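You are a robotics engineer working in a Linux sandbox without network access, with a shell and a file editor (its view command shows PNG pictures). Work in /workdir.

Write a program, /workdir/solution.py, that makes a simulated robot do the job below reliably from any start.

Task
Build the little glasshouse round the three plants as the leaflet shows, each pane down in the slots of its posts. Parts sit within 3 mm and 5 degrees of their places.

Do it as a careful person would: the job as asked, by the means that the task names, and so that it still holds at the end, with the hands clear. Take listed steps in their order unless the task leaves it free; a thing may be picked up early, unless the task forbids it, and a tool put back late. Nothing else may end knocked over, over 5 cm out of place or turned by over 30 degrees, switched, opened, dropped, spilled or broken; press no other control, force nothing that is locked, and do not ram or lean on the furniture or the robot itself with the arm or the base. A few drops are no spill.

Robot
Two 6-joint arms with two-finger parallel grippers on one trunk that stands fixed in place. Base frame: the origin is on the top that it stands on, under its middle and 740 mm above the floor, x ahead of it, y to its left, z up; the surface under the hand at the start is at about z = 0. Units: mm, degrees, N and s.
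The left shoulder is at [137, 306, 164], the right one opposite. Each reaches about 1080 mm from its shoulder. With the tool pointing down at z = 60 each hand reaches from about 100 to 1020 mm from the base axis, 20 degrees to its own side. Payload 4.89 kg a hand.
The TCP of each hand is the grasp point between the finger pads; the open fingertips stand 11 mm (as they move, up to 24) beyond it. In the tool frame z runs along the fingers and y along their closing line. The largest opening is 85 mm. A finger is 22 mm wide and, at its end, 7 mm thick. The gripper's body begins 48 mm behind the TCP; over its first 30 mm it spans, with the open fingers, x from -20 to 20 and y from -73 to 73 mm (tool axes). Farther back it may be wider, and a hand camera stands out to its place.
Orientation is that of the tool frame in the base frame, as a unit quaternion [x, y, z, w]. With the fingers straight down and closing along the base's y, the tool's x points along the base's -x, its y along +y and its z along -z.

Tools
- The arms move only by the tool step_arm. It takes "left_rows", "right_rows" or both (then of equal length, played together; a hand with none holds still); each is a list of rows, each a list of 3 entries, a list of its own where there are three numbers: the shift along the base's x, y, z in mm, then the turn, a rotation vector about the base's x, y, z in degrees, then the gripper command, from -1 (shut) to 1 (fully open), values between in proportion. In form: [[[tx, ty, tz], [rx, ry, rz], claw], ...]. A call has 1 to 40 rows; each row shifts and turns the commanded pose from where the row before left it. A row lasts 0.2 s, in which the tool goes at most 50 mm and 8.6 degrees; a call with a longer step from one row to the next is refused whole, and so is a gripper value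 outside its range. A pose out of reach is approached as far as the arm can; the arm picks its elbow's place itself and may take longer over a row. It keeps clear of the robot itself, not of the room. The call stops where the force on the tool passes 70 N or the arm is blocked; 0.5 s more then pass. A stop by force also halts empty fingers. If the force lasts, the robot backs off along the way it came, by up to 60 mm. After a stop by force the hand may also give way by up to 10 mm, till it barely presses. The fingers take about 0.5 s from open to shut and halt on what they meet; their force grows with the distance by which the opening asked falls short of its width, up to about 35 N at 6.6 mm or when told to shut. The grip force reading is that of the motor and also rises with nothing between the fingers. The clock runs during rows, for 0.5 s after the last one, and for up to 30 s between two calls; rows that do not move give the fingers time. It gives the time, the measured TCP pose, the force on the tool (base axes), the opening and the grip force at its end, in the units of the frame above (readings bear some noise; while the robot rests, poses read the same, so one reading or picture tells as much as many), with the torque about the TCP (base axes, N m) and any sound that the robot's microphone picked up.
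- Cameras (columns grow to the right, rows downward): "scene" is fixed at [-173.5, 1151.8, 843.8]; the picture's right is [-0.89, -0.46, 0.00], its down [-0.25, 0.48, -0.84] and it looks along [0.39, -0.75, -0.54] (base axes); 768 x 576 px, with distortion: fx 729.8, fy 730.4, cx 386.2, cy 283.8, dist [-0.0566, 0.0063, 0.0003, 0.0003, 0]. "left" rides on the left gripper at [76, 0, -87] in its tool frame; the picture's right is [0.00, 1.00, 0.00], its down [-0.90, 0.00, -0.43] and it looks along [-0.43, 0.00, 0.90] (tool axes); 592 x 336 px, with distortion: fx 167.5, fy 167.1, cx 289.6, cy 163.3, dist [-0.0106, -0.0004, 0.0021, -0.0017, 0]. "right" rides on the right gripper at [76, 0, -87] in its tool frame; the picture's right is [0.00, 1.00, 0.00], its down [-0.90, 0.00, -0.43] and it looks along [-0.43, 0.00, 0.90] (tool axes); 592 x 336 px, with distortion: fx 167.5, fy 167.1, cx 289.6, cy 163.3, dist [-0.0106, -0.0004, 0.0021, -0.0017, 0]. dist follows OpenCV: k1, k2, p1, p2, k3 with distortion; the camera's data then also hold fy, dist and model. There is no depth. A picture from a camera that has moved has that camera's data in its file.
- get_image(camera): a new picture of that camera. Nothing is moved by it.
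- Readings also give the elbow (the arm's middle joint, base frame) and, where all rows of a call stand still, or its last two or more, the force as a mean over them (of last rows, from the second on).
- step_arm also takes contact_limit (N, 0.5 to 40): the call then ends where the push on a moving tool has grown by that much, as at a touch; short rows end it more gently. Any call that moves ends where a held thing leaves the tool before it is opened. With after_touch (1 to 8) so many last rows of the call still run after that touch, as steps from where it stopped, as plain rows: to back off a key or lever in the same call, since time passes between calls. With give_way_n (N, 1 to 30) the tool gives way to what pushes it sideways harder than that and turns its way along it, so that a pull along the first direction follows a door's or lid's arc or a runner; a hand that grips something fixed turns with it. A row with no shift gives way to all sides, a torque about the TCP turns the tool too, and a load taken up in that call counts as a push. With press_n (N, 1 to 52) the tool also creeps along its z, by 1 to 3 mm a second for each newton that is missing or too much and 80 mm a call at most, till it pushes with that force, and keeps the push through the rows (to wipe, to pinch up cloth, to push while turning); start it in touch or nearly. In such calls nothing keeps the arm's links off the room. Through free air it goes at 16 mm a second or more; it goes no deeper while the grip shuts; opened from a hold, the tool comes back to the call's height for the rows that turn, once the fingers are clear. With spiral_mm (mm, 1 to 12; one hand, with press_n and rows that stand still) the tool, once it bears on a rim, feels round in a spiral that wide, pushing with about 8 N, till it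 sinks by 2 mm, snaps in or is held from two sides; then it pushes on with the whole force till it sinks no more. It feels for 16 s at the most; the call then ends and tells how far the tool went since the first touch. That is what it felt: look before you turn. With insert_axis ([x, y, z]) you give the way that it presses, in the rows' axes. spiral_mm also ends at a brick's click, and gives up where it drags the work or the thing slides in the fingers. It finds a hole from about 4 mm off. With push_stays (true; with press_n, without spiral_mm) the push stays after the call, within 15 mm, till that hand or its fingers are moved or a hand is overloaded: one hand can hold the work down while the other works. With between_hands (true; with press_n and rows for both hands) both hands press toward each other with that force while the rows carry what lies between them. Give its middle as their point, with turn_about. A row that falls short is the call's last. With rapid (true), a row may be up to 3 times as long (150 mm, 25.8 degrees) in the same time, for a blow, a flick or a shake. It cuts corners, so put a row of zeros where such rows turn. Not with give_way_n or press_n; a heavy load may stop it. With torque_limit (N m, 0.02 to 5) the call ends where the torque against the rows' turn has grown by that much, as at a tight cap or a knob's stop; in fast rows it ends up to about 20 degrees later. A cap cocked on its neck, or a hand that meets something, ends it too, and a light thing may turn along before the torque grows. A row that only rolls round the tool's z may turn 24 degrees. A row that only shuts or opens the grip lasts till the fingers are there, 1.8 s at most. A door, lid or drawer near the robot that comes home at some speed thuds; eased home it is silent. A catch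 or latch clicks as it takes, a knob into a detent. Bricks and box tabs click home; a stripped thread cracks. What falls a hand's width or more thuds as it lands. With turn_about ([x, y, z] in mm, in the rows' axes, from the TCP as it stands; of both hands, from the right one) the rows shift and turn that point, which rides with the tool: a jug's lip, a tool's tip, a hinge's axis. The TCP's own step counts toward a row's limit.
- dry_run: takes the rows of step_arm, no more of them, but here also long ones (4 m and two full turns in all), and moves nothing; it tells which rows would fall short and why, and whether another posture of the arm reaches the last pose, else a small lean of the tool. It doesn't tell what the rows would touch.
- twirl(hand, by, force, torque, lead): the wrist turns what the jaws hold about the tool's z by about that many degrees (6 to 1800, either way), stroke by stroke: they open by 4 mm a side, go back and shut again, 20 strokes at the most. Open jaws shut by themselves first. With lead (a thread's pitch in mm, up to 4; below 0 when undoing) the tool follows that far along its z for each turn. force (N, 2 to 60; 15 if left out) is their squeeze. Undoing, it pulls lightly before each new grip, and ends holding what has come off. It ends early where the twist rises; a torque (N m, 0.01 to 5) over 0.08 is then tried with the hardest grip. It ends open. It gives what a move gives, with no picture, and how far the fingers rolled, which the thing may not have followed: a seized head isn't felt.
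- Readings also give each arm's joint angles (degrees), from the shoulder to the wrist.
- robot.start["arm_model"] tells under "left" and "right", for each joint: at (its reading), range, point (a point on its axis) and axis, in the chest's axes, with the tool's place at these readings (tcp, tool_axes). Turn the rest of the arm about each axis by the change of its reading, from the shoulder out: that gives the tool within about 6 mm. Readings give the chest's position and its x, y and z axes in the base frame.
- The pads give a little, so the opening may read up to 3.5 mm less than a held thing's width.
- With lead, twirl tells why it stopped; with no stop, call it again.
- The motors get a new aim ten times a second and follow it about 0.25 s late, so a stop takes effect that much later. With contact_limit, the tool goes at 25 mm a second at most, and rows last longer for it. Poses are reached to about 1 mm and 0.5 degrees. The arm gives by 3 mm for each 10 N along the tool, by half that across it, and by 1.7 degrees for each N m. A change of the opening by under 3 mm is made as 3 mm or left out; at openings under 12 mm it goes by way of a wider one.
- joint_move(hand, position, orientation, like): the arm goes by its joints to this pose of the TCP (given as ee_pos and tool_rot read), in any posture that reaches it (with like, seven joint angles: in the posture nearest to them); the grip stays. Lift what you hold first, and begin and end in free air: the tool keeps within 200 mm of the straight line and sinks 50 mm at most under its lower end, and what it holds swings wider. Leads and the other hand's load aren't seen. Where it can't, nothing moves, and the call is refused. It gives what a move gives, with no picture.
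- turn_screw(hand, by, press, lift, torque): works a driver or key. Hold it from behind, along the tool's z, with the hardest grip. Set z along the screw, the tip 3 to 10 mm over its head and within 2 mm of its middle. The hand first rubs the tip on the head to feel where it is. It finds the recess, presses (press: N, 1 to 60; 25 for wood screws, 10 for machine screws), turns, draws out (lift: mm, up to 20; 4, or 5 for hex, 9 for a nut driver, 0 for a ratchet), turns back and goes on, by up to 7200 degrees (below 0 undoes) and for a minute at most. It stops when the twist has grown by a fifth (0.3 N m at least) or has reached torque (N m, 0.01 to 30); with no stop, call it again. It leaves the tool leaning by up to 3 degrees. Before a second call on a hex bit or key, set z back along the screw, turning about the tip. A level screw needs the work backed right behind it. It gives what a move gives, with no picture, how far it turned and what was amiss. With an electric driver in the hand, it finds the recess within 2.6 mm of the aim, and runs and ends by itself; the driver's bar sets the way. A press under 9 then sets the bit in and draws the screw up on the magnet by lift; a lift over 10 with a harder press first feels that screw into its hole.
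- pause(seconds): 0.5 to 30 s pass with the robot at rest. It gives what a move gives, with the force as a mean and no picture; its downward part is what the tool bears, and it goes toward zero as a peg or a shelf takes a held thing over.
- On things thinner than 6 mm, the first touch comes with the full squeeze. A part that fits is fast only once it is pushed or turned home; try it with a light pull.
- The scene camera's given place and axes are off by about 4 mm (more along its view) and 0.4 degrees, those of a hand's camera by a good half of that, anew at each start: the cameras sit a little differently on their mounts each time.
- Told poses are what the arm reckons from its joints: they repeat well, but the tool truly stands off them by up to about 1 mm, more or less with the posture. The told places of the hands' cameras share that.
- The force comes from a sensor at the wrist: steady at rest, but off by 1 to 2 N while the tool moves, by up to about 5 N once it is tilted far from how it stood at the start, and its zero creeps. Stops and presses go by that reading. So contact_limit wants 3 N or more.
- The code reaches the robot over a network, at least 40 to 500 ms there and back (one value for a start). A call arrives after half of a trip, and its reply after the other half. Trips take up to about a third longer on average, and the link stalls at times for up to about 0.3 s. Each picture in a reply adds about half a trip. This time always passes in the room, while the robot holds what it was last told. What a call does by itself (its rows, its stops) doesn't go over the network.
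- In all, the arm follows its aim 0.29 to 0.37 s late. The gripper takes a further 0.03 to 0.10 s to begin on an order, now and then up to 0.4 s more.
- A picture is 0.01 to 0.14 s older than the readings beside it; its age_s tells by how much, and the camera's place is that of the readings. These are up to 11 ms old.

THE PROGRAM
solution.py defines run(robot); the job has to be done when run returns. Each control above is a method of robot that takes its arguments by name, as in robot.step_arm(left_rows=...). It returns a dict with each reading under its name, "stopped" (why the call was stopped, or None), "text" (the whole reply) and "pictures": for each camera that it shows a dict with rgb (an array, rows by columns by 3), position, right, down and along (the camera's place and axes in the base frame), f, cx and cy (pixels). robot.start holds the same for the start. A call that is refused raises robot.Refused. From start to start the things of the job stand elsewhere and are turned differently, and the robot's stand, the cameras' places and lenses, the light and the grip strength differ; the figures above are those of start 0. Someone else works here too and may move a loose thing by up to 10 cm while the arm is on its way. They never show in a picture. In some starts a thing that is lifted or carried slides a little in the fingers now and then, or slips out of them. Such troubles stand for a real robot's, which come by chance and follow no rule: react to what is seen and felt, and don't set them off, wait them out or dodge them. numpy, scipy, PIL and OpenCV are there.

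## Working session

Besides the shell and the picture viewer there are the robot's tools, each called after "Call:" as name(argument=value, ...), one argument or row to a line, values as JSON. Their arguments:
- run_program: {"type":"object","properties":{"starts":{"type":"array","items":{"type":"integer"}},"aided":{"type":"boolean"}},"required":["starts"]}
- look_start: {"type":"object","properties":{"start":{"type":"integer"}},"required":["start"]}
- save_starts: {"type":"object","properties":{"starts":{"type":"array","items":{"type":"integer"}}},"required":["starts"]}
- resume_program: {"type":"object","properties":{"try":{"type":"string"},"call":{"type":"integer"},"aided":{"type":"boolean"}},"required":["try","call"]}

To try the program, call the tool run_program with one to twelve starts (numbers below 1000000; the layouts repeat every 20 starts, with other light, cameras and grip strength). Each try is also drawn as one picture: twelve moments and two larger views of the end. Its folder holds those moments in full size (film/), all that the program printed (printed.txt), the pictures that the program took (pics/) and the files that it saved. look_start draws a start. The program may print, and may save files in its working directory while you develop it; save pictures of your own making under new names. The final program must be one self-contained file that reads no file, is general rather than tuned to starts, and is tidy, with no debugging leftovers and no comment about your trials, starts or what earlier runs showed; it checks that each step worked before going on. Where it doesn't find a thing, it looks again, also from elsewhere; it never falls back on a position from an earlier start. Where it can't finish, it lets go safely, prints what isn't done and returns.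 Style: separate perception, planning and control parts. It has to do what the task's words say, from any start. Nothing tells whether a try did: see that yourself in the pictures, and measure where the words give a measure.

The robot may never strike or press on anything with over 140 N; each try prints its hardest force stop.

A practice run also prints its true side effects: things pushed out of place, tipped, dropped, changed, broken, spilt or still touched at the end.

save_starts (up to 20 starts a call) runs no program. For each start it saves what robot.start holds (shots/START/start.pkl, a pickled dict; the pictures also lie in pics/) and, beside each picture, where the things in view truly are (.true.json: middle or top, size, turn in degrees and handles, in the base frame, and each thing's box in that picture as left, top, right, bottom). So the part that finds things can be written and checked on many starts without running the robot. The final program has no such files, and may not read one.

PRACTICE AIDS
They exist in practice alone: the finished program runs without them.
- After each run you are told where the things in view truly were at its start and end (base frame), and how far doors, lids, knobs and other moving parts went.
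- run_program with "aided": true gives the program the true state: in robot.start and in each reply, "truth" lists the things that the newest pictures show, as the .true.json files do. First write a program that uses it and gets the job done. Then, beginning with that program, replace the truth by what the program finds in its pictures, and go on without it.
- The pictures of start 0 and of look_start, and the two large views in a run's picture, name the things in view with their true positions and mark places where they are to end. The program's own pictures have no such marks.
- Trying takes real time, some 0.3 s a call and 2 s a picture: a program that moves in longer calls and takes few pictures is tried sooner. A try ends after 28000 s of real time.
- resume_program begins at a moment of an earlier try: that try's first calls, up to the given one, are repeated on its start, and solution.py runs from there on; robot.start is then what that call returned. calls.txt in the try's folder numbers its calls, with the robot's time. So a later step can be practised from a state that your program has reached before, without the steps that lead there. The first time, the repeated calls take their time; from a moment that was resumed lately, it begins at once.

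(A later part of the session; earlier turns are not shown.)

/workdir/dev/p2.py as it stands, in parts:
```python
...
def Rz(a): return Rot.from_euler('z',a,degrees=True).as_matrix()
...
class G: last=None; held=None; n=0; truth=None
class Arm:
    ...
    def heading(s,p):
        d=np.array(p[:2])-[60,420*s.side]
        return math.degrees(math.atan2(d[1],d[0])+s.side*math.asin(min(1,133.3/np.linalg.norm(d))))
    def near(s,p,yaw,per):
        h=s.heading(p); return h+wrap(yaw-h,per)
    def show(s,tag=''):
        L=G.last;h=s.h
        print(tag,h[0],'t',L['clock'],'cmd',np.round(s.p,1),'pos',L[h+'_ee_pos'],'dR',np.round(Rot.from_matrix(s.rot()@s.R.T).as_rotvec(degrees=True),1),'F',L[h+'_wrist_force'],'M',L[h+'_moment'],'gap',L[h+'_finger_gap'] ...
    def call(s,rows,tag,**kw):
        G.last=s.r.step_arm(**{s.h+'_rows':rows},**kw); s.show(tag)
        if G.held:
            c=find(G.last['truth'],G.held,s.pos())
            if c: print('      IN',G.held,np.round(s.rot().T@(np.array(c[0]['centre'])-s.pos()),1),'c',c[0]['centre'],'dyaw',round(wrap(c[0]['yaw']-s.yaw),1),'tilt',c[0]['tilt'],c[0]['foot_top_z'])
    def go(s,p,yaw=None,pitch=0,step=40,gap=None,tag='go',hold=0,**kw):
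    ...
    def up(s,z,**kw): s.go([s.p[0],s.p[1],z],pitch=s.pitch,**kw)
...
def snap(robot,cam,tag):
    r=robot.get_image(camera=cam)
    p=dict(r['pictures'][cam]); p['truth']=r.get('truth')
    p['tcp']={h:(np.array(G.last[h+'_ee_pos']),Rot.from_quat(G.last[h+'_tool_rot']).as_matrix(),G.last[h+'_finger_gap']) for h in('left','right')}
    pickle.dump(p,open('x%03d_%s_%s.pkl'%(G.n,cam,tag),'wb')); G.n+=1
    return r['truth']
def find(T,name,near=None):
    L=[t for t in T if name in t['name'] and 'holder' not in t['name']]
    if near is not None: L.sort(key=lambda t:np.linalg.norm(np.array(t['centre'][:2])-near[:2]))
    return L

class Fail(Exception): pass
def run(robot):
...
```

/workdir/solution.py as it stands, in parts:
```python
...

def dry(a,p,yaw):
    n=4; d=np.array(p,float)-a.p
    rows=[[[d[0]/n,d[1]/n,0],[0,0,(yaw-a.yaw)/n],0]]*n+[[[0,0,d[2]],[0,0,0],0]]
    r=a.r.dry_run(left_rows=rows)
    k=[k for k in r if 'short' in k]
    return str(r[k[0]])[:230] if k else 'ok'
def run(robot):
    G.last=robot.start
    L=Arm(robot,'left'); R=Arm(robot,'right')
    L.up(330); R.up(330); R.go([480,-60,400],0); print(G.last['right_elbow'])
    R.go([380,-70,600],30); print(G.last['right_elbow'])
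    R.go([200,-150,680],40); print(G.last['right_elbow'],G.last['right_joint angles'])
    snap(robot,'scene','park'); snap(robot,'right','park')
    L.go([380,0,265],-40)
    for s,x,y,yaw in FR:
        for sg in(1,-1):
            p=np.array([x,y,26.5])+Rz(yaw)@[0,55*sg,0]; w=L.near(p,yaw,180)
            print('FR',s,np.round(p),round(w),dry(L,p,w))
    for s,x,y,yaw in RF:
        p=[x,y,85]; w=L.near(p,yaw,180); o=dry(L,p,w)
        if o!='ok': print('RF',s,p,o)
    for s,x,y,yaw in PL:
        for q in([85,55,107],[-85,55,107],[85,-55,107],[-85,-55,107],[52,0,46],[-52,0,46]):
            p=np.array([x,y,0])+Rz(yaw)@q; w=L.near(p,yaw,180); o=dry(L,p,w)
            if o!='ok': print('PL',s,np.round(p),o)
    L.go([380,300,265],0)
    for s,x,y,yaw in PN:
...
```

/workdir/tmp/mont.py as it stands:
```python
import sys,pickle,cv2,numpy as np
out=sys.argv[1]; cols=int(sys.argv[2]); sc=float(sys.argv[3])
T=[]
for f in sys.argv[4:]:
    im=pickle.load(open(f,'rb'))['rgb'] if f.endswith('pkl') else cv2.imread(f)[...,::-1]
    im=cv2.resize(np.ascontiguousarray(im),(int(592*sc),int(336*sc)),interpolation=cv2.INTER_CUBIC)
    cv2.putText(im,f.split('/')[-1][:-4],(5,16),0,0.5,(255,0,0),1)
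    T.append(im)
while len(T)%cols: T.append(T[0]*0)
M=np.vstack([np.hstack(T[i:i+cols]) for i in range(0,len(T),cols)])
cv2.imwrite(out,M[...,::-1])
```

```bash
cd /workdir && head -52 runs/007_start18/printed.txt | cut -c1-260; python tmp/mont.py tmp/m.png 2 1.3 runs/007_start18/x*.pkl
```

```text
go l t 1.2 cmd [532.6 176.2 330. ] pos [532.3, 176.2, 330.1] dR [ 0.  -0.1  0. ] F [-0.3, -0.2, -0.7] M [0.02, -0.03, 0.0] gap 85.2 0.0  
go r t 2.4 cmd [ 659.3 -392.   330. ] pos [659.5, -392.0, 329.9] dR [-0.1 -0.1  0. ] F [0.3, -0.1, -0.2] M [0.04, 0.04, -0.01] gap 85.2 0.0  
go r t 5.2 cmd [480. -60. 400.] pos [480.2, -59.8, 399.5] dR [-0.2 -0.1  0. ] F [-0.2, 0.4, 0.3] M [-0.03, -0.03, 0.0] gap 85.2 0.1  
[101.1, -392.1, 586.0]
go r t 7.3 cmd [380. -70. 600.] pos [379.7, -70.1, 599.4] dR [ 0.3 -0.2 -0.2] F [-0.3, 0.5, -0.3] M [-0.06, -0.02, 0.01] gap 85.2 0.1  
[103.9, -384.9, 585.0]
go r t 9.3 cmd [ 200. -150.  680.] pos [199.8, -150.5, 680.0] dR [ 0.3 -0.4 -0.1] F [0.7, 0.5, 0.4] M [-0.07, 0.1, 0.02] gap 85.2 0.1  
[27.9, -434.9, 588.1] [36.4, -4.7, 0.0, 36.4, 32.1, 90.1, -3.4]
go l t 12.0 cmd [380.   0. 265.] pos [379.5, -0.3, 265.0] dR [ 0.1 -0.1  0. ] F [-0.1, 1.0, 0.2] M [-0.14, 0.01, 0.0] gap 85.2 0.0  
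FR 0 [ 208. -207.   26.] -134 ok
FR 0 [ 288. -283.   26.] -134 ok
FR 1 [ 285. -340.   26.] -111 ok
FR 1 [ 183. -300.   26.] -111 ok
FR 2 [ 143. -232.   26.] -33 ok
FR 2 [ 203. -140.   26.] -33 ok
FR 3 [ 247. -295.   26.] -10 ok
FR 3 [ 267. -187.   26.] -10 ok
FR 4 [ 223. -371.   26.] -42 ok
FR 4 [ 297. -289.   26.] -42 ok
FR 5 [ 161. -233.   26.] -25 ok
FR 5 [ 207. -133.   26.] -25 ok
FR 6 [ 308. -315.   26.] 18 ok
FR 6 [ 274. -211.   26.] 18 ok
FR 7 [ 164. -277.   26.] -7 ok
FR 7 [ 178. -167.   26.] -7 ok
FR 8 [ 178. -167.   26.] -57 ok
FR 8 [  86. -227.   26.] -57 row 5 (row 5: the arm would meet the other arm; short by 195.0 mm and 0.0 degrees; no clear posture reaches the last pose from here; it does with the tool turned by [-8.0, 13.0, 0.0] degrees about the base axes)
FR 9 [ 174. -263.   26.] -101 ok
FR 9 [ 282. -283.   26.] -101 ok
FR 10 [ 168. -226.   26.] -76 ok
FR 10 [ 274. -200.   26.] -76 ok
FR 11 [ 296. -231.   26.] -29 ok
FR 11 [ 242. -327.   26.] -29 ok
FR 12 [ 133. -288.   26.] 6 row 5 (row 5: the arm would meet the other arm; short by 133.0 mm and 0.0 degrees; no clear posture reaches the last pose from here; it does with the tool turned by [-23.0, 19.0, 0.0] degrees about the base axes)
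FR 12 [ 121. -178.   26.] 6 ok
FR 13 [ 232. -325.   26.] -30 ok
FR 13 [ 288. -229.   26.] -30 ok
FR 14 [ 269. -221.   26.] 26 ok
FR 14 [ 221. -123.   26.] 26 ok
FR 15 [ 233. -284.   26.] -147 ok
FR 15 [ 173. -192.   26.] -147 ok
FR 16 [ 147. -206.   26.] -120 ok
FR 16 [ 243. -262.   26.] -120 ok
FR 17 [ 355. -334.   26.] -104 ok
FR 17 [ 249. -308.   26.] -104 ok
FR 18 [ 202. -447.   26.] -76 row 4, 5 (row 4: the arm would meet the robot's body; short by 34.0 mm and 3.0 degrees; no clear posture reaches the last pose from here)
FR 18 [ 308. -421.   26.] -76 row 4 (row 4: joint 3 at its end (1 is at the shoulder); short by 25.0 mm and 2.0 degrees; another posture of the arm reaches the last pose)
FR 19 [ 190. -369.   26.] -54 row 5 (row 5: the arm would meet the other arm; short by 151.0 mm and 0.0 degrees; no clear posture reaches the last pose from here)
FR 19 [ 278. -305.   26.] -54 ok
go l t 45.2 cmd [380. 300. 265.] pos [379.4, 299.9, 264.8] dR [-0.2  0.   0.2] F [0.7, -0.5, 0.1] M [0.08, 0.09, 0.01] gap 85.2 0.0  
PN 0 [303.0, 375.0, 97] 87 ok
PN 2 [294.0, 317.0, 97] 58 ok
```

View /workdir/runs/007_start18/film.png

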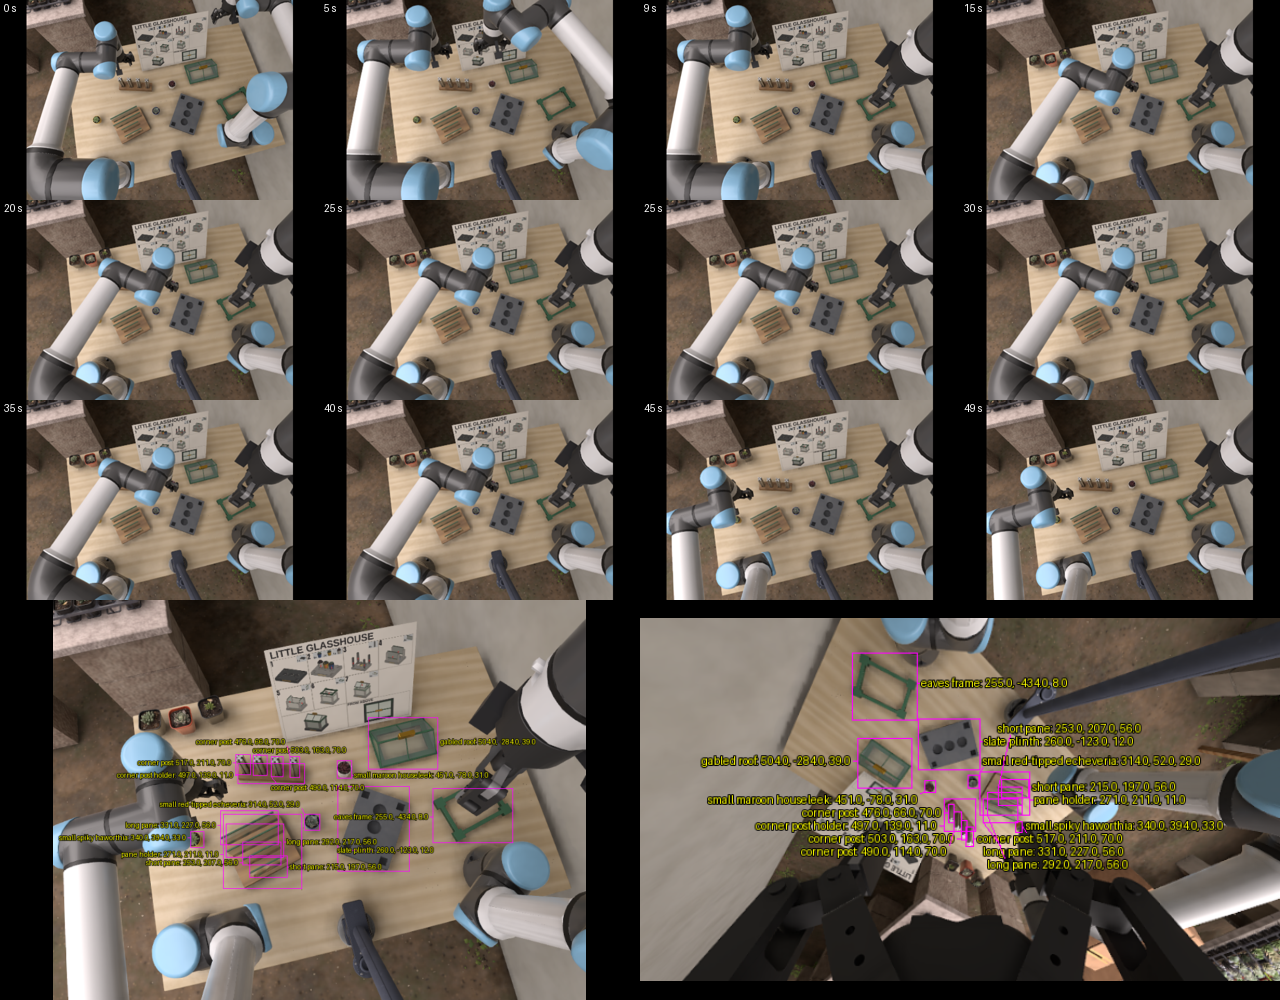

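```bash
cd /workdir && python - <<'E'
src=open('dev/p2.py').read().split('class Fail')[0].replace("; s.show(tag)","; (G.last['stopped'] and s.show(tag))")
src+='''
def dry(a,p,yaw):
    d=np.array(p,float)-a.p
    r=a.r.dry_run(**{a.h+'_rows':[[list(d/4),[0,0,(yaw-a.yaw)/4],0]]*4})
    return not [k for k in r if 'short' in k]
def run(robot):
    G.last=robot.start
    L=Arm(robot,'left'); R=Arm(robot,'right')
    L.up(330); R.up(350); L.go([520,330,330],0); R.go([480,-60,400],0); R.go([380,-70,600],30); R.go([200,-150,680],40)
    T=[]
    for x,y,pt in[(520,330,0),(330,330,-15),(320,60,-15),(300,-210,-15),(500,-210,0),(520,60,0)]:
        L.go([x,y,330],0,pitch=pt); T+=snap(robot,'left','survey')
    lf=find(T,'leaflet')
    y=lf[0]['centre'][1] if lf else -80
    L.go([560,y+20,320],0,pitch=5); snap(robot,'left','leaflet')
    pl=find(T,'plinth')[0]; c=np.array(pl['centre'])*[1,1,0]
    L.go([380,100,300],0); L.go(c+[0,0,175],0)
    hd=L.heading(c)
    for yaw,k in sorted((L.near(c,pl['yaw']+90*k,360),k) for k in range(4)):
        p=c+Rz(yaw)@[-110 if k%2 else 30,0,175]
        if abs(yaw-L.heading(p))>168 or not dry(L,p,yaw):
            p=c+Rz(yaw)@[30,0,175]
            if abs(yaw-L.heading(p))>168 or not dry(L,p,yaw): print('skip',k); continue
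            print('near',k)
        L.go(p,yaw,hold=1); snap(robot,'left','cal%d'%k)
'''
open('solution.py','w').write(src)
E
```

```text
(no output)
```

Call:
run_program(
  starts=[20,21,22,23,24,25,26,27,28,29],
  aided=true,
)

```text
start 20: the program ran to its end; ended at 50 s after 34 calls; force stops 0; side effects: none; picture: runs/008_start20/film.png
truly, at the start (base frame, mm): slate plinth middle [213.0, 101.0, 12.0], turned -67.0 degrees; small maroon houseleek middle [422.0, 75.0, 31.0], turned -149.0 degrees; small spiky haworthia middle [516.0, 135.0, 33.0], turned -52.0 degrees; small red-tipped echeveria middle [492.0, 219.0, 29.0], turned -31.0 degrees; corner post middle [498.0, 451.0, 70.0], turned -90.0 degrees; corner post middle [499.0, 401.0, 70.0], turned -90.0 degrees; corner post middle [499.0, 351.0, 70.0], turned -90.0 degrees; corner post middle [499.0, 301.0, 70.0], turned -90.0 degrees; long pane middle [423.0, 369.0, 56.0], turned -93.0 degrees; long pane middle [383.0, 371.0, 56.0], turned -93.0 degrees; short pane middle [343.0, 373.0, 56.0], turned -93.0 degrees; short pane middle [303.0, 375.0, 56.0], turned -93.0 degrees; eaves frame middle [248.0, -245.0, 8.0], turned 46.0 degrees; gabled roof middle [496.0, -188.0, 39.0], turned -94.0 degrees; glasshouse leaflet middle [687.0, 1.0, 133.0], turned -90.0 degrees; corner post holder middle [499.0, 376.0, 11.0], turned -90.0 degrees
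truly, at the end (base frame, mm): slate plinth middle [213.0, 101.0, 12.0], turned -67.0 degrees; small maroon houseleek middle [422.0, 75.0, 31.0], turned -149.0 degrees; small spiky haworthia middle [516.0, 135.0, 33.0], turned -52.0 degrees; small red-tipped echeveria middle [492.0, 219.0, 29.0], turned -31.0 degrees; corner post middle [498.0, 451.0, 70.0], turned -90.0 degrees; corner post middle [499.0, 401.0, 70.0], turned -90.0 degrees; corner post middle [499.0, 351.0, 70.0], turned -90.0 degrees; corner post middle [499.0, 301.0, 70.0], turned -90.0 degrees; long pane middle [423.0, 369.0, 56.0], turned -93.0 degrees; long pane middle [383.0, 371.0, 56.0], turned -93.0 degrees; short pane middle [343.0, 373.0, 56.0], turned -93.0 degrees; short pane middle [303.0, 375.0, 56.0], turned -93.0 degrees; eaves frame middle [248.0, -245.0, 8.0], turned 46.0 degrees; gabled roof middle [496.0, -188.0, 39.0], turned -94.0 degrees; pane holder middle [361.0, 372.0, 11.0], turned -93.0 degrees; corner post holder middle [499.0, 376.0, 11.0], turned -90.0 degrees

start 21: the program ran to its end; ended at 58 s after 34 calls; force stops 0; side effects: none; picture: runs/008_start21/film.png
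truly, at the start (base frame, mm): slate plinth middle [296.0, -24.0, 12.0], turned -93.0 degrees; small maroon houseleek middle [129.0, -116.0, 31.0], turned -170.0 degrees; small spiky haworthia middle [463.0, -59.0, 33.0], turned -179.0 degrees; small red-tipped echeveria middle [580.0, 98.0, 29.0], turned -131.0 degrees; corner post middle [475.0, 235.0, 70.0], turned -90.0 degrees; corner post middle [475.0, 185.0, 70.0], turned -90.0 degrees; corner post middle [476.0, 135.0, 70.0], turned -90.0 degrees; corner post middle [476.0, 85.0, 70.0], turned -90.0 degrees; long pane middle [366.0, 245.0, 56.0], turned -74.0 degrees; long pane middle [328.0, 234.0, 56.0], turned -74.0 degrees; short pane middle [289.0, 223.0, 56.0], turned -74.0 degrees; short pane middle [251.0, 212.0, 56.0], turned -74.0 degrees; eaves frame middle [234.0, -320.0, 8.0], turned -111.0 degrees; gabled roof middle [442.0, -307.0, 39.0], turned -87.0 degrees; glasshouse leaflet middle [631.0, -184.0, 133.0], turned -90.0 degrees; potted yellow-green haworthia middle [682.0, 280.0, 39.0], turned -81.0 degrees
truly, at the end (base frame, mm): slate plinth middle [296.0, -24.0, 12.0], turned -93.0 degrees; small maroon houseleek middle [129.0, -116.0, 31.0], turned -170.0 degrees; small spiky haworthia middle [463.0, -59.0, 33.0], turned -179.0 degrees; small red-tipped echeveria middle [580.0, 98.0, 29.0], turned -131.0 degrees; corner post middle [475.0, 235.0, 70.0], turned -90.0 degrees; corner post middle [475.0, 185.0, 70.0], turned -90.0 degrees; corner post middle [476.0, 135.0, 70.0], turned -90.0 degrees; corner post middle [476.0, 85.0, 70.0], turned -90.0 degrees; long pane middle [366.0, 245.0, 56.0], turned -74.0 degrees; long pane middle [328.0, 234.0, 56.0], turned -74.0 degrees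; short pane middle [289.0, 223.0, 56.0], turned -74.0 degrees; short pane middle [251.0, 212.0, 56.0], turned -74.0 degrees; eaves frame middle [234.0, -320.0, 8.0], turned -111.0 degrees; gabled roof middle [442.0, -307.0, 39.0], turned -87.0 degrees; pane holder middle [307.0, 228.0, 11.0], turned -74.0 degrees; corner post holder middle [475.0, 160.0, 11.0], turned -90.0 degrees

start 22: the program ran to its end; ended at 46 s after 34 calls; force stops 0; side effects: none; picture: runs/008_start22/film.png
truly, at the start (base frame, mm): slate plinth middle [347.0, 50.0, 12.0], turned -90.0 degrees; small maroon houseleek middle [197.0, 92.0, 31.0], turned 143.0 degrees; small spiky haworthia middle [470.0, -18.0, 33.0], turned 131.0 degrees; small red-tipped echeveria middle [530.0, 419.0, 29.0], turned -133.0 degrees; corner post middle [477.0, 342.0, 70.0], turned -95.0 degrees; corner post middle [473.0, 292.0, 70.0], turned -95.0 degrees; corner post middle [469.0, 242.0, 70.0], turned -95.0 degrees; corner post middle [465.0, 192.0, 70.0], turned -95.0 degrees; long pane middle [362.0, 275.0, 56.0], turned -122.0 degrees; long pane middle [328.0, 296.0, 56.0], turned -122.0 degrees; short pane middle [294.0, 317.0, 56.0], turned -122.0 degrees; short pane middle [260.0, 338.0, 56.0], turned -122.0 degrees; eaves frame middle [173.0, -186.0, 8.0], turned 147.0 degrees; gabled roof middle [476.0, -309.0, 39.0], turned -83.0 degrees; potted ball-shaped echeveria middle [717.0, 475.0, 42.0], turned -88.0 degrees; potted olive haworthia middle [732.0, 570.0, 41.0], turned -95.0 degrees
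truly, at the end (base frame, mm): slate plinth middle [347.0, 50.0, 12.0], turned -90.0 degrees; small maroon houseleek middle [197.0, 92.0, 31.0], turned 143.0 degrees; small spiky haworthia middle [470.0, -18.0, 33.0], turned 131.0 degrees; corner post middle [477.0, 342.0, 70.0], turned -95.0 degrees; corner post middle [473.0, 292.0, 70.0], turned -95.0 degrees; corner post middle [469.0, 242.0, 70.0], turned -95.0 degrees; corner post middle [465.0, 192.0, 70.0], turned -95.0 degrees; long pane middle [362.0, 275.0, 56.0], turned -122.0 degrees; long pane middle [328.0, 296.0, 56.0], turned -122.0 degrees; short pane middle [294.0, 317.0, 56.0], turned -122.0 degrees; short pane middle [260.0, 338.0, 56.0], turned -122.0 degrees; eaves frame middle [173.0, -186.0, 8.0], turned 147.0 degrees; gabled roof middle [476.0, -309.0, 39.0], turned -83.0 degrees; corner post holder middle [471.0, 267.0, 11.0], turned -95.0 degrees; pane holder middle [310.0, 307.0, 11.0], turned -122.0 degrees; glasshouse leaflet middle [664.0, 61.0, 133.0], turned -91.0 degrees

start 23: the program ran to its end; ended at 44 s after 34 calls; force stops 0; side effects: none; picture: runs/008_start23/film.png
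truly, at the start (base frame, mm): slate plinth middle [351.0, 5.0, 12.0], turned -94.0 degrees; small maroon houseleek middle [507.0, 30.0, 31.0], turned -84.0 degrees; small spiky haworthia middle [620.0, 227.0, 33.0], turned -61.0 degrees; small red-tipped echeveria middle [527.0, -55.0, 29.0], turned -1.0 degrees; corner post middle [437.0, 377.0, 70.0], turned -80.0 degrees; corner post middle [445.0, 327.0, 70.0], turned -80.0 degrees; corner post middle [454.0, 278.0, 70.0], turned -80.0 degrees; corner post middle [462.0, 229.0, 70.0], turned -80.0 degrees; long pane middle [338.0, 216.0, 56.0], turned -118.0 degrees; long pane middle [303.0, 235.0, 56.0], turned -118.0 degrees; short pane middle [268.0, 254.0, 56.0], turned -118.0 degrees; short pane middle [232.0, 273.0, 56.0], turned -118.0 degrees; eaves frame middle [257.0, -241.0, 8.0], turned 170.0 degrees; gabled roof middle [496.0, -254.0, 39.0], turned -91.0 degrees; potted yellow-green haworthia middle [732.0, 330.0, 39.0], turned -81.0 degrees; potted ball-shaped echeveria middle [717.0, 425.0, 42.0], turned -88.0 degrees
truly, at the end (base frame, mm): slate plinth middle [351.0, 5.0, 12.0], turned -94.0 degrees; small maroon houseleek middle [507.0, 30.0, 31.0], turned -84.0 degrees; small spiky haworthia middle [620.0, 227.0, 33.0], turned -61.0 degrees; small red-tipped echeveria middle [527.0, -55.0, 29.0], turned -1.0 degrees; corner post middle [445.0, 327.0, 70.0], turned -80.0 degrees; corner post middle [454.0, 278.0, 70.0], turned -80.0 degrees; corner post middle [462.0, 229.0, 70.0], turned -80.0 degrees; long pane middle [338.0, 216.0, 56.0], turned -118.0 degrees; long pane middle [303.0, 235.0, 56.0], turned -118.0 degrees; short pane middle [268.0, 254.0, 56.0], turned -118.0 degrees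; short pane middle [232.0, 273.0, 56.0], turned -118.0 degrees; eaves frame middle [257.0, -241.0, 8.0], turned 170.0 degrees; gabled roof middle [496.0, -254.0, 39.0], turned -91.0 degrees; pane holder middle [283.0, 245.0, 11.0], turned -118.0 degrees; corner post holder middle [449.0, 303.0, 11.0], turned -80.0 degrees; glasshouse leaflet middle [686.0, -80.0, 133.0], turned -90.0 degrees

start 24: the program ran to its end; ended at 49 s after 34 calls; force stops 0; side effects: none; picture: runs/008_start24/film.png
truly, at the start (base frame, mm): slate plinth middle [274.0, -60.0, 12.0], turned -124.0 degrees; small maroon houseleek middle [454.0, -130.0, 31.0], turned 105.0 degrees; small spiky haworthia middle [489.0, -6.0, 33.0], turned -77.0 degrees; small red-tipped echeveria middle [469.0, 95.0, 29.0], turned 71.0 degrees; corner post middle [505.0, 353.0, 70.0], turned -91.0 degrees; corner post middle [505.0, 303.0, 70.0], turned -91.0 degrees; corner post middle [504.0, 253.0, 70.0], turned -91.0 degrees; corner post middle [504.0, 203.0, 70.0], turned -91.0 degrees; long pane middle [349.0, 287.0, 56.0], turned -65.0 degrees; long pane middle [313.0, 270.0, 56.0], turned -65.0 degrees; short pane middle [276.0, 253.0, 56.0], turned -65.0 degrees; short pane middle [240.0, 236.0, 56.0], turned -65.0 degrees; eaves frame middle [260.0, -330.0, 8.0], turned 138.0 degrees; gabled roof middle [498.0, -292.0, 39.0], turned -86.0 degrees; potted ball-shaped echeveria middle [717.0, 425.0, 42.0], turned -88.0 degrees; glasshouse leaflet middle [683.0, -173.0, 133.0], turned -90.0 degrees
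truly, at the end (base frame, mm): slate plinth middle [274.0, -60.0, 12.0], turned -124.0 degrees; small maroon houseleek middle [454.0, -130.0, 31.0], turned 105.0 degrees; small spiky haworthia middle [489.0, -6.0, 33.0], turned -77.0 degrees; small red-tipped echeveria middle [469.0, 95.0, 29.0], turned 71.0 degrees; corner post middle [505.0, 353.0, 70.0], turned -91.0 degrees; corner post middle [505.0, 303.0, 70.0], turned -91.0 degrees; corner post middle [504.0, 253.0, 70.0], turned -91.0 degrees; corner post middle [504.0, 203.0, 70.0], turned -91.0 degrees; long pane middle [349.0, 287.0, 56.0], turned -65.0 degrees; long pane middle [313.0, 270.0, 56.0], turned -65.0 degrees; short pane middle [276.0, 253.0, 56.0], turned -65.0 degrees; short pane middle [240.0, 236.0, 56.0], turned -65.0 degrees; eaves frame middle [260.0, -330.0, 8.0], turned 138.0 degrees; gabled roof middle [498.0, -292.0, 39.0], turned -86.0 degrees; pane holder middle [293.0, 260.0, 11.0], turned -65.0 degrees; corner post holder middle [505.0, 278.0, 11.0], turned -91.0 degrees

start 25: the program ran to its end; ended at 38 s after 31 calls; force stops 0; side effects: none; picture: runs/008_start25/film.png
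truly, at the start (base frame, mm): slate plinth middle [235.0, 95.0, 12.0], turned 42.0 degrees; small maroon houseleek middle [501.0, 99.0, 31.0], turned -2.0 degrees; small spiky haworthia middle [461.0, 204.0, 33.0], turned -82.0 degrees; small red-tipped echeveria middle [610.0, 271.0, 29.0], turned 8.0 degrees; corner post middle [497.0, 425.0, 70.0], turned -90.0 degrees; corner post middle [497.0, 375.0, 70.0], turned -90.0 degrees; corner post middle [497.0, 325.0, 70.0], turned -90.0 degrees; corner post middle [497.0, 275.0, 70.0], turned -90.0 degrees; long pane middle [442.0, 352.0, 56.0], turned -90.0 degrees; long pane middle [402.0, 352.0, 56.0], turned -90.0 degrees; short pane middle [362.0, 352.0, 56.0], turned -90.0 degrees; short pane middle [322.0, 352.0, 56.0], turned -90.0 degrees; eaves frame middle [184.0, -183.0, 8.0], turned 155.0 degrees; gabled roof middle [502.0, -157.0, 39.0], turned -91.0 degrees; glasshouse leaflet middle [685.0, 19.0, 133.0], turned -90.0 degrees; potted ball-shaped echeveria middle [717.0, 525.0, 42.0], turned -88.0 degrees
truly, at the end (base frame, mm): slate plinth middle [235.0, 95.0, 12.0], turned 42.0 degrees; small maroon houseleek middle [501.0, 99.0, 31.0], turned -2.0 degrees; small spiky haworthia middle [461.0, 204.0, 33.0], turned -82.0 degrees; small red-tipped echeveria middle [610.0, 271.0, 29.0], turned 8.0 degrees; corner post middle [497.0, 425.0, 70.0], turned -90.0 degrees; corner post middle [497.0, 375.0, 70.0], turned -90.0 degrees; corner post middle [497.0, 325.0, 70.0], turned -90.0 degrees; corner post middle [497.0, 275.0, 70.0], turned -90.0 degrees; long pane middle [442.0, 352.0, 56.0], turned -90.0 degrees; long pane middle [402.0, 352.0, 56.0], turned -90.0 degrees; short pane middle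 [362.0, 352.0, 56.0], turned -90.0 degrees; short pane middle [322.0, 352.0, 56.0], turned -90.0 degrees; eaves frame middle [184.0, -183.0, 8.0], turned 155.0 degrees; gabled roof middle [502.0, -157.0, 39.0], turned -91.0 degrees; pane holder middle [380.0, 352.0, 11.0], turned -90.0 degrees; corner post holder middle [497.0, 350.0, 11.0], turned -90.0 degrees
skip 1

start 26: the program ran to its end; ended at 41 s after 34 calls; force stops 0; side effects: none; picture: runs/008_start26/film.png
truly, at the start (base frame, mm): slate plinth middle [369.0, 21.0, 12.0], turned -97.0 degrees; small maroon houseleek middle [523.0, -96.0, 31.0], turned -1.0 degrees; small spiky haworthia middle [181.0, -24.0, 33.0], turned -64.0 degrees; small red-tipped echeveria middle [529.0, 62.0, 29.0], turned -14.0 degrees; corner post middle [550.0, 337.0, 70.0], turned -89.0 degrees; corner post middle [550.0, 287.0, 70.0], turned -89.0 degrees; corner post middle [551.0, 237.0, 70.0], turned -89.0 degrees; corner post middle [552.0, 187.0, 70.0], turned -89.0 degrees; long pane middle [386.0, 276.0, 56.0], turned -77.0 degrees; long pane middle [347.0, 267.0, 56.0], turned -77.0 degrees; short pane middle [308.0, 258.0, 56.0], turned -77.0 degrees; short pane middle [269.0, 248.0, 56.0], turned -77.0 degrees; eaves frame middle [291.0, -263.0, 8.0], turned -162.0 degrees; gabled roof middle [498.0, -271.0, 39.0], turned -91.0 degrees; glasshouse leaflet middle [686.0, -80.0, 133.0], turned -90.0 degrees; potted yellow-green haworthia middle [732.0, 330.0, 39.0], turned -81.0 degrees
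truly, at the end (base frame, mm): slate plinth middle [369.0, 21.0, 12.0], turned -97.0 degrees; small maroon houseleek middle [523.0, -96.0, 31.0], turned -1.0 degrees; small spiky haworthia middle [181.0, -24.0, 33.0], turned -64.0 degrees; small red-tipped echeveria middle [529.0, 62.0, 29.0], turned -14.0 degrees; corner post middle [550.0, 337.0, 70.0], turned -89.0 degrees; corner post middle [550.0, 287.0, 70.0], turned -89.0 degrees; corner post middle [551.0, 237.0, 70.0], turned -89.0 degrees; corner post middle [552.0, 187.0, 70.0], turned -89.0 degrees; long pane middle [386.0, 276.0, 56.0], turned -77.0 degrees; long pane middle [347.0, 267.0, 56.0], turned -77.0 degrees; short pane middle [308.0, 258.0, 56.0], turned -77.0 degrees; short pane middle [269.0, 248.0, 56.0], turned -77.0 degrees; eaves frame middle [291.0, -263.0, 8.0], turned -162.0 degrees; gabled roof middle [498.0, -271.0, 39.0], turned -91.0 degrees; pane holder middle [326.0, 262.0, 11.0], turned -77.0 degrees; corner post holder middle [551.0, 262.0, 11.0], turned -89.0 degrees

start 27: the program ran to its end; ended at 45 s after 34 calls; force stops 0; side effects: none; picture: runs/008_start27/film.png
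truly, at the start (base frame, mm): slate plinth middle [239.0, 46.0, 12.0], turned 6.0 degrees; small maroon houseleek middle [557.0, 188.0, 31.0], turned 130.0 degrees; small spiky haworthia middle [511.0, 355.0, 33.0], turned 109.0 degrees; small red-tipped echeveria middle [445.0, 3.0, 29.0], turned -23.0 degrees; corner post middle [481.0, 273.0, 70.0], turned -92.0 degrees; corner post middle [479.0, 223.0, 70.0], turned -92.0 degrees; corner post middle [477.0, 173.0, 70.0], turned -92.0 degrees; corner post middle [475.0, 123.0, 70.0], turned -92.0 degrees; long pane middle [409.0, 260.0, 56.0], turned -94.0 degrees; long pane middle [370.0, 263.0, 56.0], turned -94.0 degrees; short pane middle [330.0, 266.0, 56.0], turned -94.0 degrees; short pane middle [290.0, 269.0, 56.0], turned -94.0 degrees; eaves frame middle [171.0, -222.0, 8.0], turned 173.0 degrees; gabled roof middle [486.0, -165.0, 39.0], turned -105.0 degrees; potted ball-shaped echeveria middle [717.0, 425.0, 42.0], turned -88.0 degrees; potted yellow-green haworthia middle [732.0, 330.0, 39.0], turned -81.0 degrees
truly, at the end (base frame, mm): slate plinth middle [239.0, 46.0, 12.0], turned 6.0 degrees; small maroon houseleek middle [557.0, 188.0, 31.0], turned 130.0 degrees; small spiky haworthia middle [511.0, 355.0, 33.0], turned 109.0 degrees; small red-tipped echeveria middle [445.0, 3.0, 29.0], turned -23.0 degrees; corner post middle [481.0, 273.0, 70.0], turned -92.0 degrees; corner post middle [479.0, 223.0, 70.0], turned -92.0 degrees; corner post middle [477.0, 173.0, 70.0], turned -92.0 degrees; corner post middle [475.0, 123.0, 70.0], turned -92.0 degrees; long pane middle [409.0, 260.0, 56.0], turned -94.0 degrees; long pane middle [370.0, 263.0, 56.0], turned -94.0 degrees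; short pane middle [330.0, 266.0, 56.0], turned -94.0 degrees; short pane middle [290.0, 269.0, 56.0], turned -94.0 degrees; eaves frame middle [171.0, -222.0, 8.0], turned 173.0 degrees; gabled roof middle [486.0, -165.0, 39.0], turned -105.0 degrees; pane holder middle [347.0, 265.0, 11.0], turned -94.0 degrees; corner post holder middle [478.0, 198.0, 11.0], turned -92.0 degrees

start 28: the program ran to its end; ended at 49 s after 34 calls; force stops 0; side effects: none; picture: runs/008_start28/film.png
truly, at the start (base frame, mm): slate plinth middle [273.0, 70.0, 12.0], turned -98.0 degrees; small maroon houseleek middle [491.0, -48.0, 31.0], turned 5.0 degrees; small spiky haworthia middle [446.0, 73.0, 33.0], turned -163.0 degrees; small red-tipped echeveria middle [416.0, -9.0, 29.0], turned -78.0 degrees; corner post middle [494.0, 395.0, 70.0], turned -83.0 degrees; corner post middle [500.0, 345.0, 70.0], turned -83.0 degrees; corner post middle [506.0, 295.0, 70.0], turned -83.0 degrees; corner post middle [512.0, 246.0, 70.0], turned -83.0 degrees; long pane middle [371.0, 317.0, 56.0], turned -79.0 degrees; long pane middle [332.0, 309.0, 56.0], turned -79.0 degrees; short pane middle [293.0, 301.0, 56.0], turned -79.0 degrees; short pane middle [253.0, 294.0, 56.0], turned -79.0 degrees; eaves frame middle [132.0, -197.0, 8.0], turned -57.0 degrees; gabled roof middle [428.0, -205.0, 39.0], turned -70.0 degrees; glasshouse leaflet middle [636.0, -30.0, 133.0], turned -90.0 degrees; potted yellow-green haworthia middle [682.0, 380.0, 39.0], turned -81.0 degrees
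truly, at the end (base frame, mm): slate plinth middle [273.0, 70.0, 12.0], turned -98.0 degrees; small maroon houseleek middle [491.0, -48.0, 31.0], turned 5.0 degrees; small spiky haworthia middle [446.0, 73.0, 33.0], turned -163.0 degrees; small red-tipped echeveria middle [416.0, -9.0, 29.0], turned -78.0 degrees; corner post middle [494.0, 395.0, 70.0], turned -83.0 degrees; corner post middle [500.0, 345.0, 70.0], turned -83.0 degrees; corner post middle [506.0, 295.0, 70.0], turned -83.0 degrees; corner post middle [512.0, 246.0, 70.0], turned -83.0 degrees; long pane middle [371.0, 317.0, 56.0], turned -79.0 degrees; long pane middle [332.0, 309.0, 56.0], turned -79.0 degrees; short pane middle [293.0, 301.0, 56.0], turned -79.0 degrees; short pane middle [253.0, 294.0, 56.0], turned -79.0 degrees; eaves frame middle [132.0, -197.0, 8.0], turned -57.0 degrees; gabled roof middle [428.0, -205.0, 39.0], turned -70.0 degrees; pane holder middle [310.0, 305.0, 11.0], turned -79.0 degrees; corner post holder middle [503.0, 320.0, 11.0], turned -83.0 degrees

start 29: the program ran to its end; ended at 51 s after 34 calls; force stops 0; side effects: none; picture: runs/008_start29/film.png
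truly, at the start (base frame, mm): slate plinth middle [252.0, -41.0, 12.0], turned -90.0 degrees; small maroon houseleek middle [429.0, -118.0, 31.0], turned 23.0 degrees; small spiky haworthia middle [466.0, -50.0, 33.0], turned 178.0 degrees; small red-tipped echeveria middle [495.0, 243.0, 29.0], turned 102.0 degrees; corner post middle [379.0, 200.0, 70.0], turned -75.0 degrees; corner post middle [392.0, 151.0, 70.0], turned -75.0 degrees; corner post middle [405.0, 103.0, 70.0], turned -75.0 degrees; corner post middle [418.0, 55.0, 70.0], turned -75.0 degrees; long pane middle [305.0, 213.0, 56.0], turned -87.0 degrees; long pane middle [265.0, 211.0, 56.0], turned -87.0 degrees; short pane middle [226.0, 209.0, 56.0], turned -87.0 degrees; short pane middle [186.0, 207.0, 56.0], turned -87.0 degrees; eaves frame middle [228.0, -273.0, 8.0], turned 79.0 degrees; gabled roof middle [445.0, -306.0, 39.0], turned -86.0 degrees; potted ball-shaped echeveria middle [667.0, 375.0, 42.0], turned -88.0 degrees; potted olive haworthia middle [682.0, 470.0, 41.0], turned -95.0 degrees
truly, at the end (base frame, mm): slate plinth middle [252.0, -41.0, 12.0], turned -90.0 degrees; small maroon houseleek middle [429.0, -118.0, 31.0], turned 23.0 degrees; small spiky haworthia middle [466.0, -50.0, 33.0], turned 178.0 degrees; small red-tipped echeveria middle [495.0, 243.0, 29.0], turned 102.0 degrees; corner post middle [379.0, 200.0, 70.0], turned -75.0 degrees; corner post middle [392.0, 151.0, 70.0], turned -75.0 degrees; corner post middle [405.0, 103.0, 70.0], turned -75.0 degrees; corner post middle [418.0, 55.0, 70.0], turned -75.0 degrees; long pane middle [305.0, 213.0, 56.0], turned -87.0 degrees; long pane middle [265.0, 211.0, 56.0], turned -87.0 degrees;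 short pane middle [226.0, 209.0, 56.0], turned -87.0 degrees; short pane middle [186.0, 207.0, 56.0], turned -87.0 degrees; eaves frame middle [228.0, -273.0, 8.0], turned 79.0 degrees; gabled roof middle [445.0, -306.0, 39.0], turned -86.0 degrees; corner post holder middle [399.0, 127.0, 11.0], turned -75.0 degrees; pane holder middle [243.0, 210.0, 11.0], turned -87.0 degrees
```

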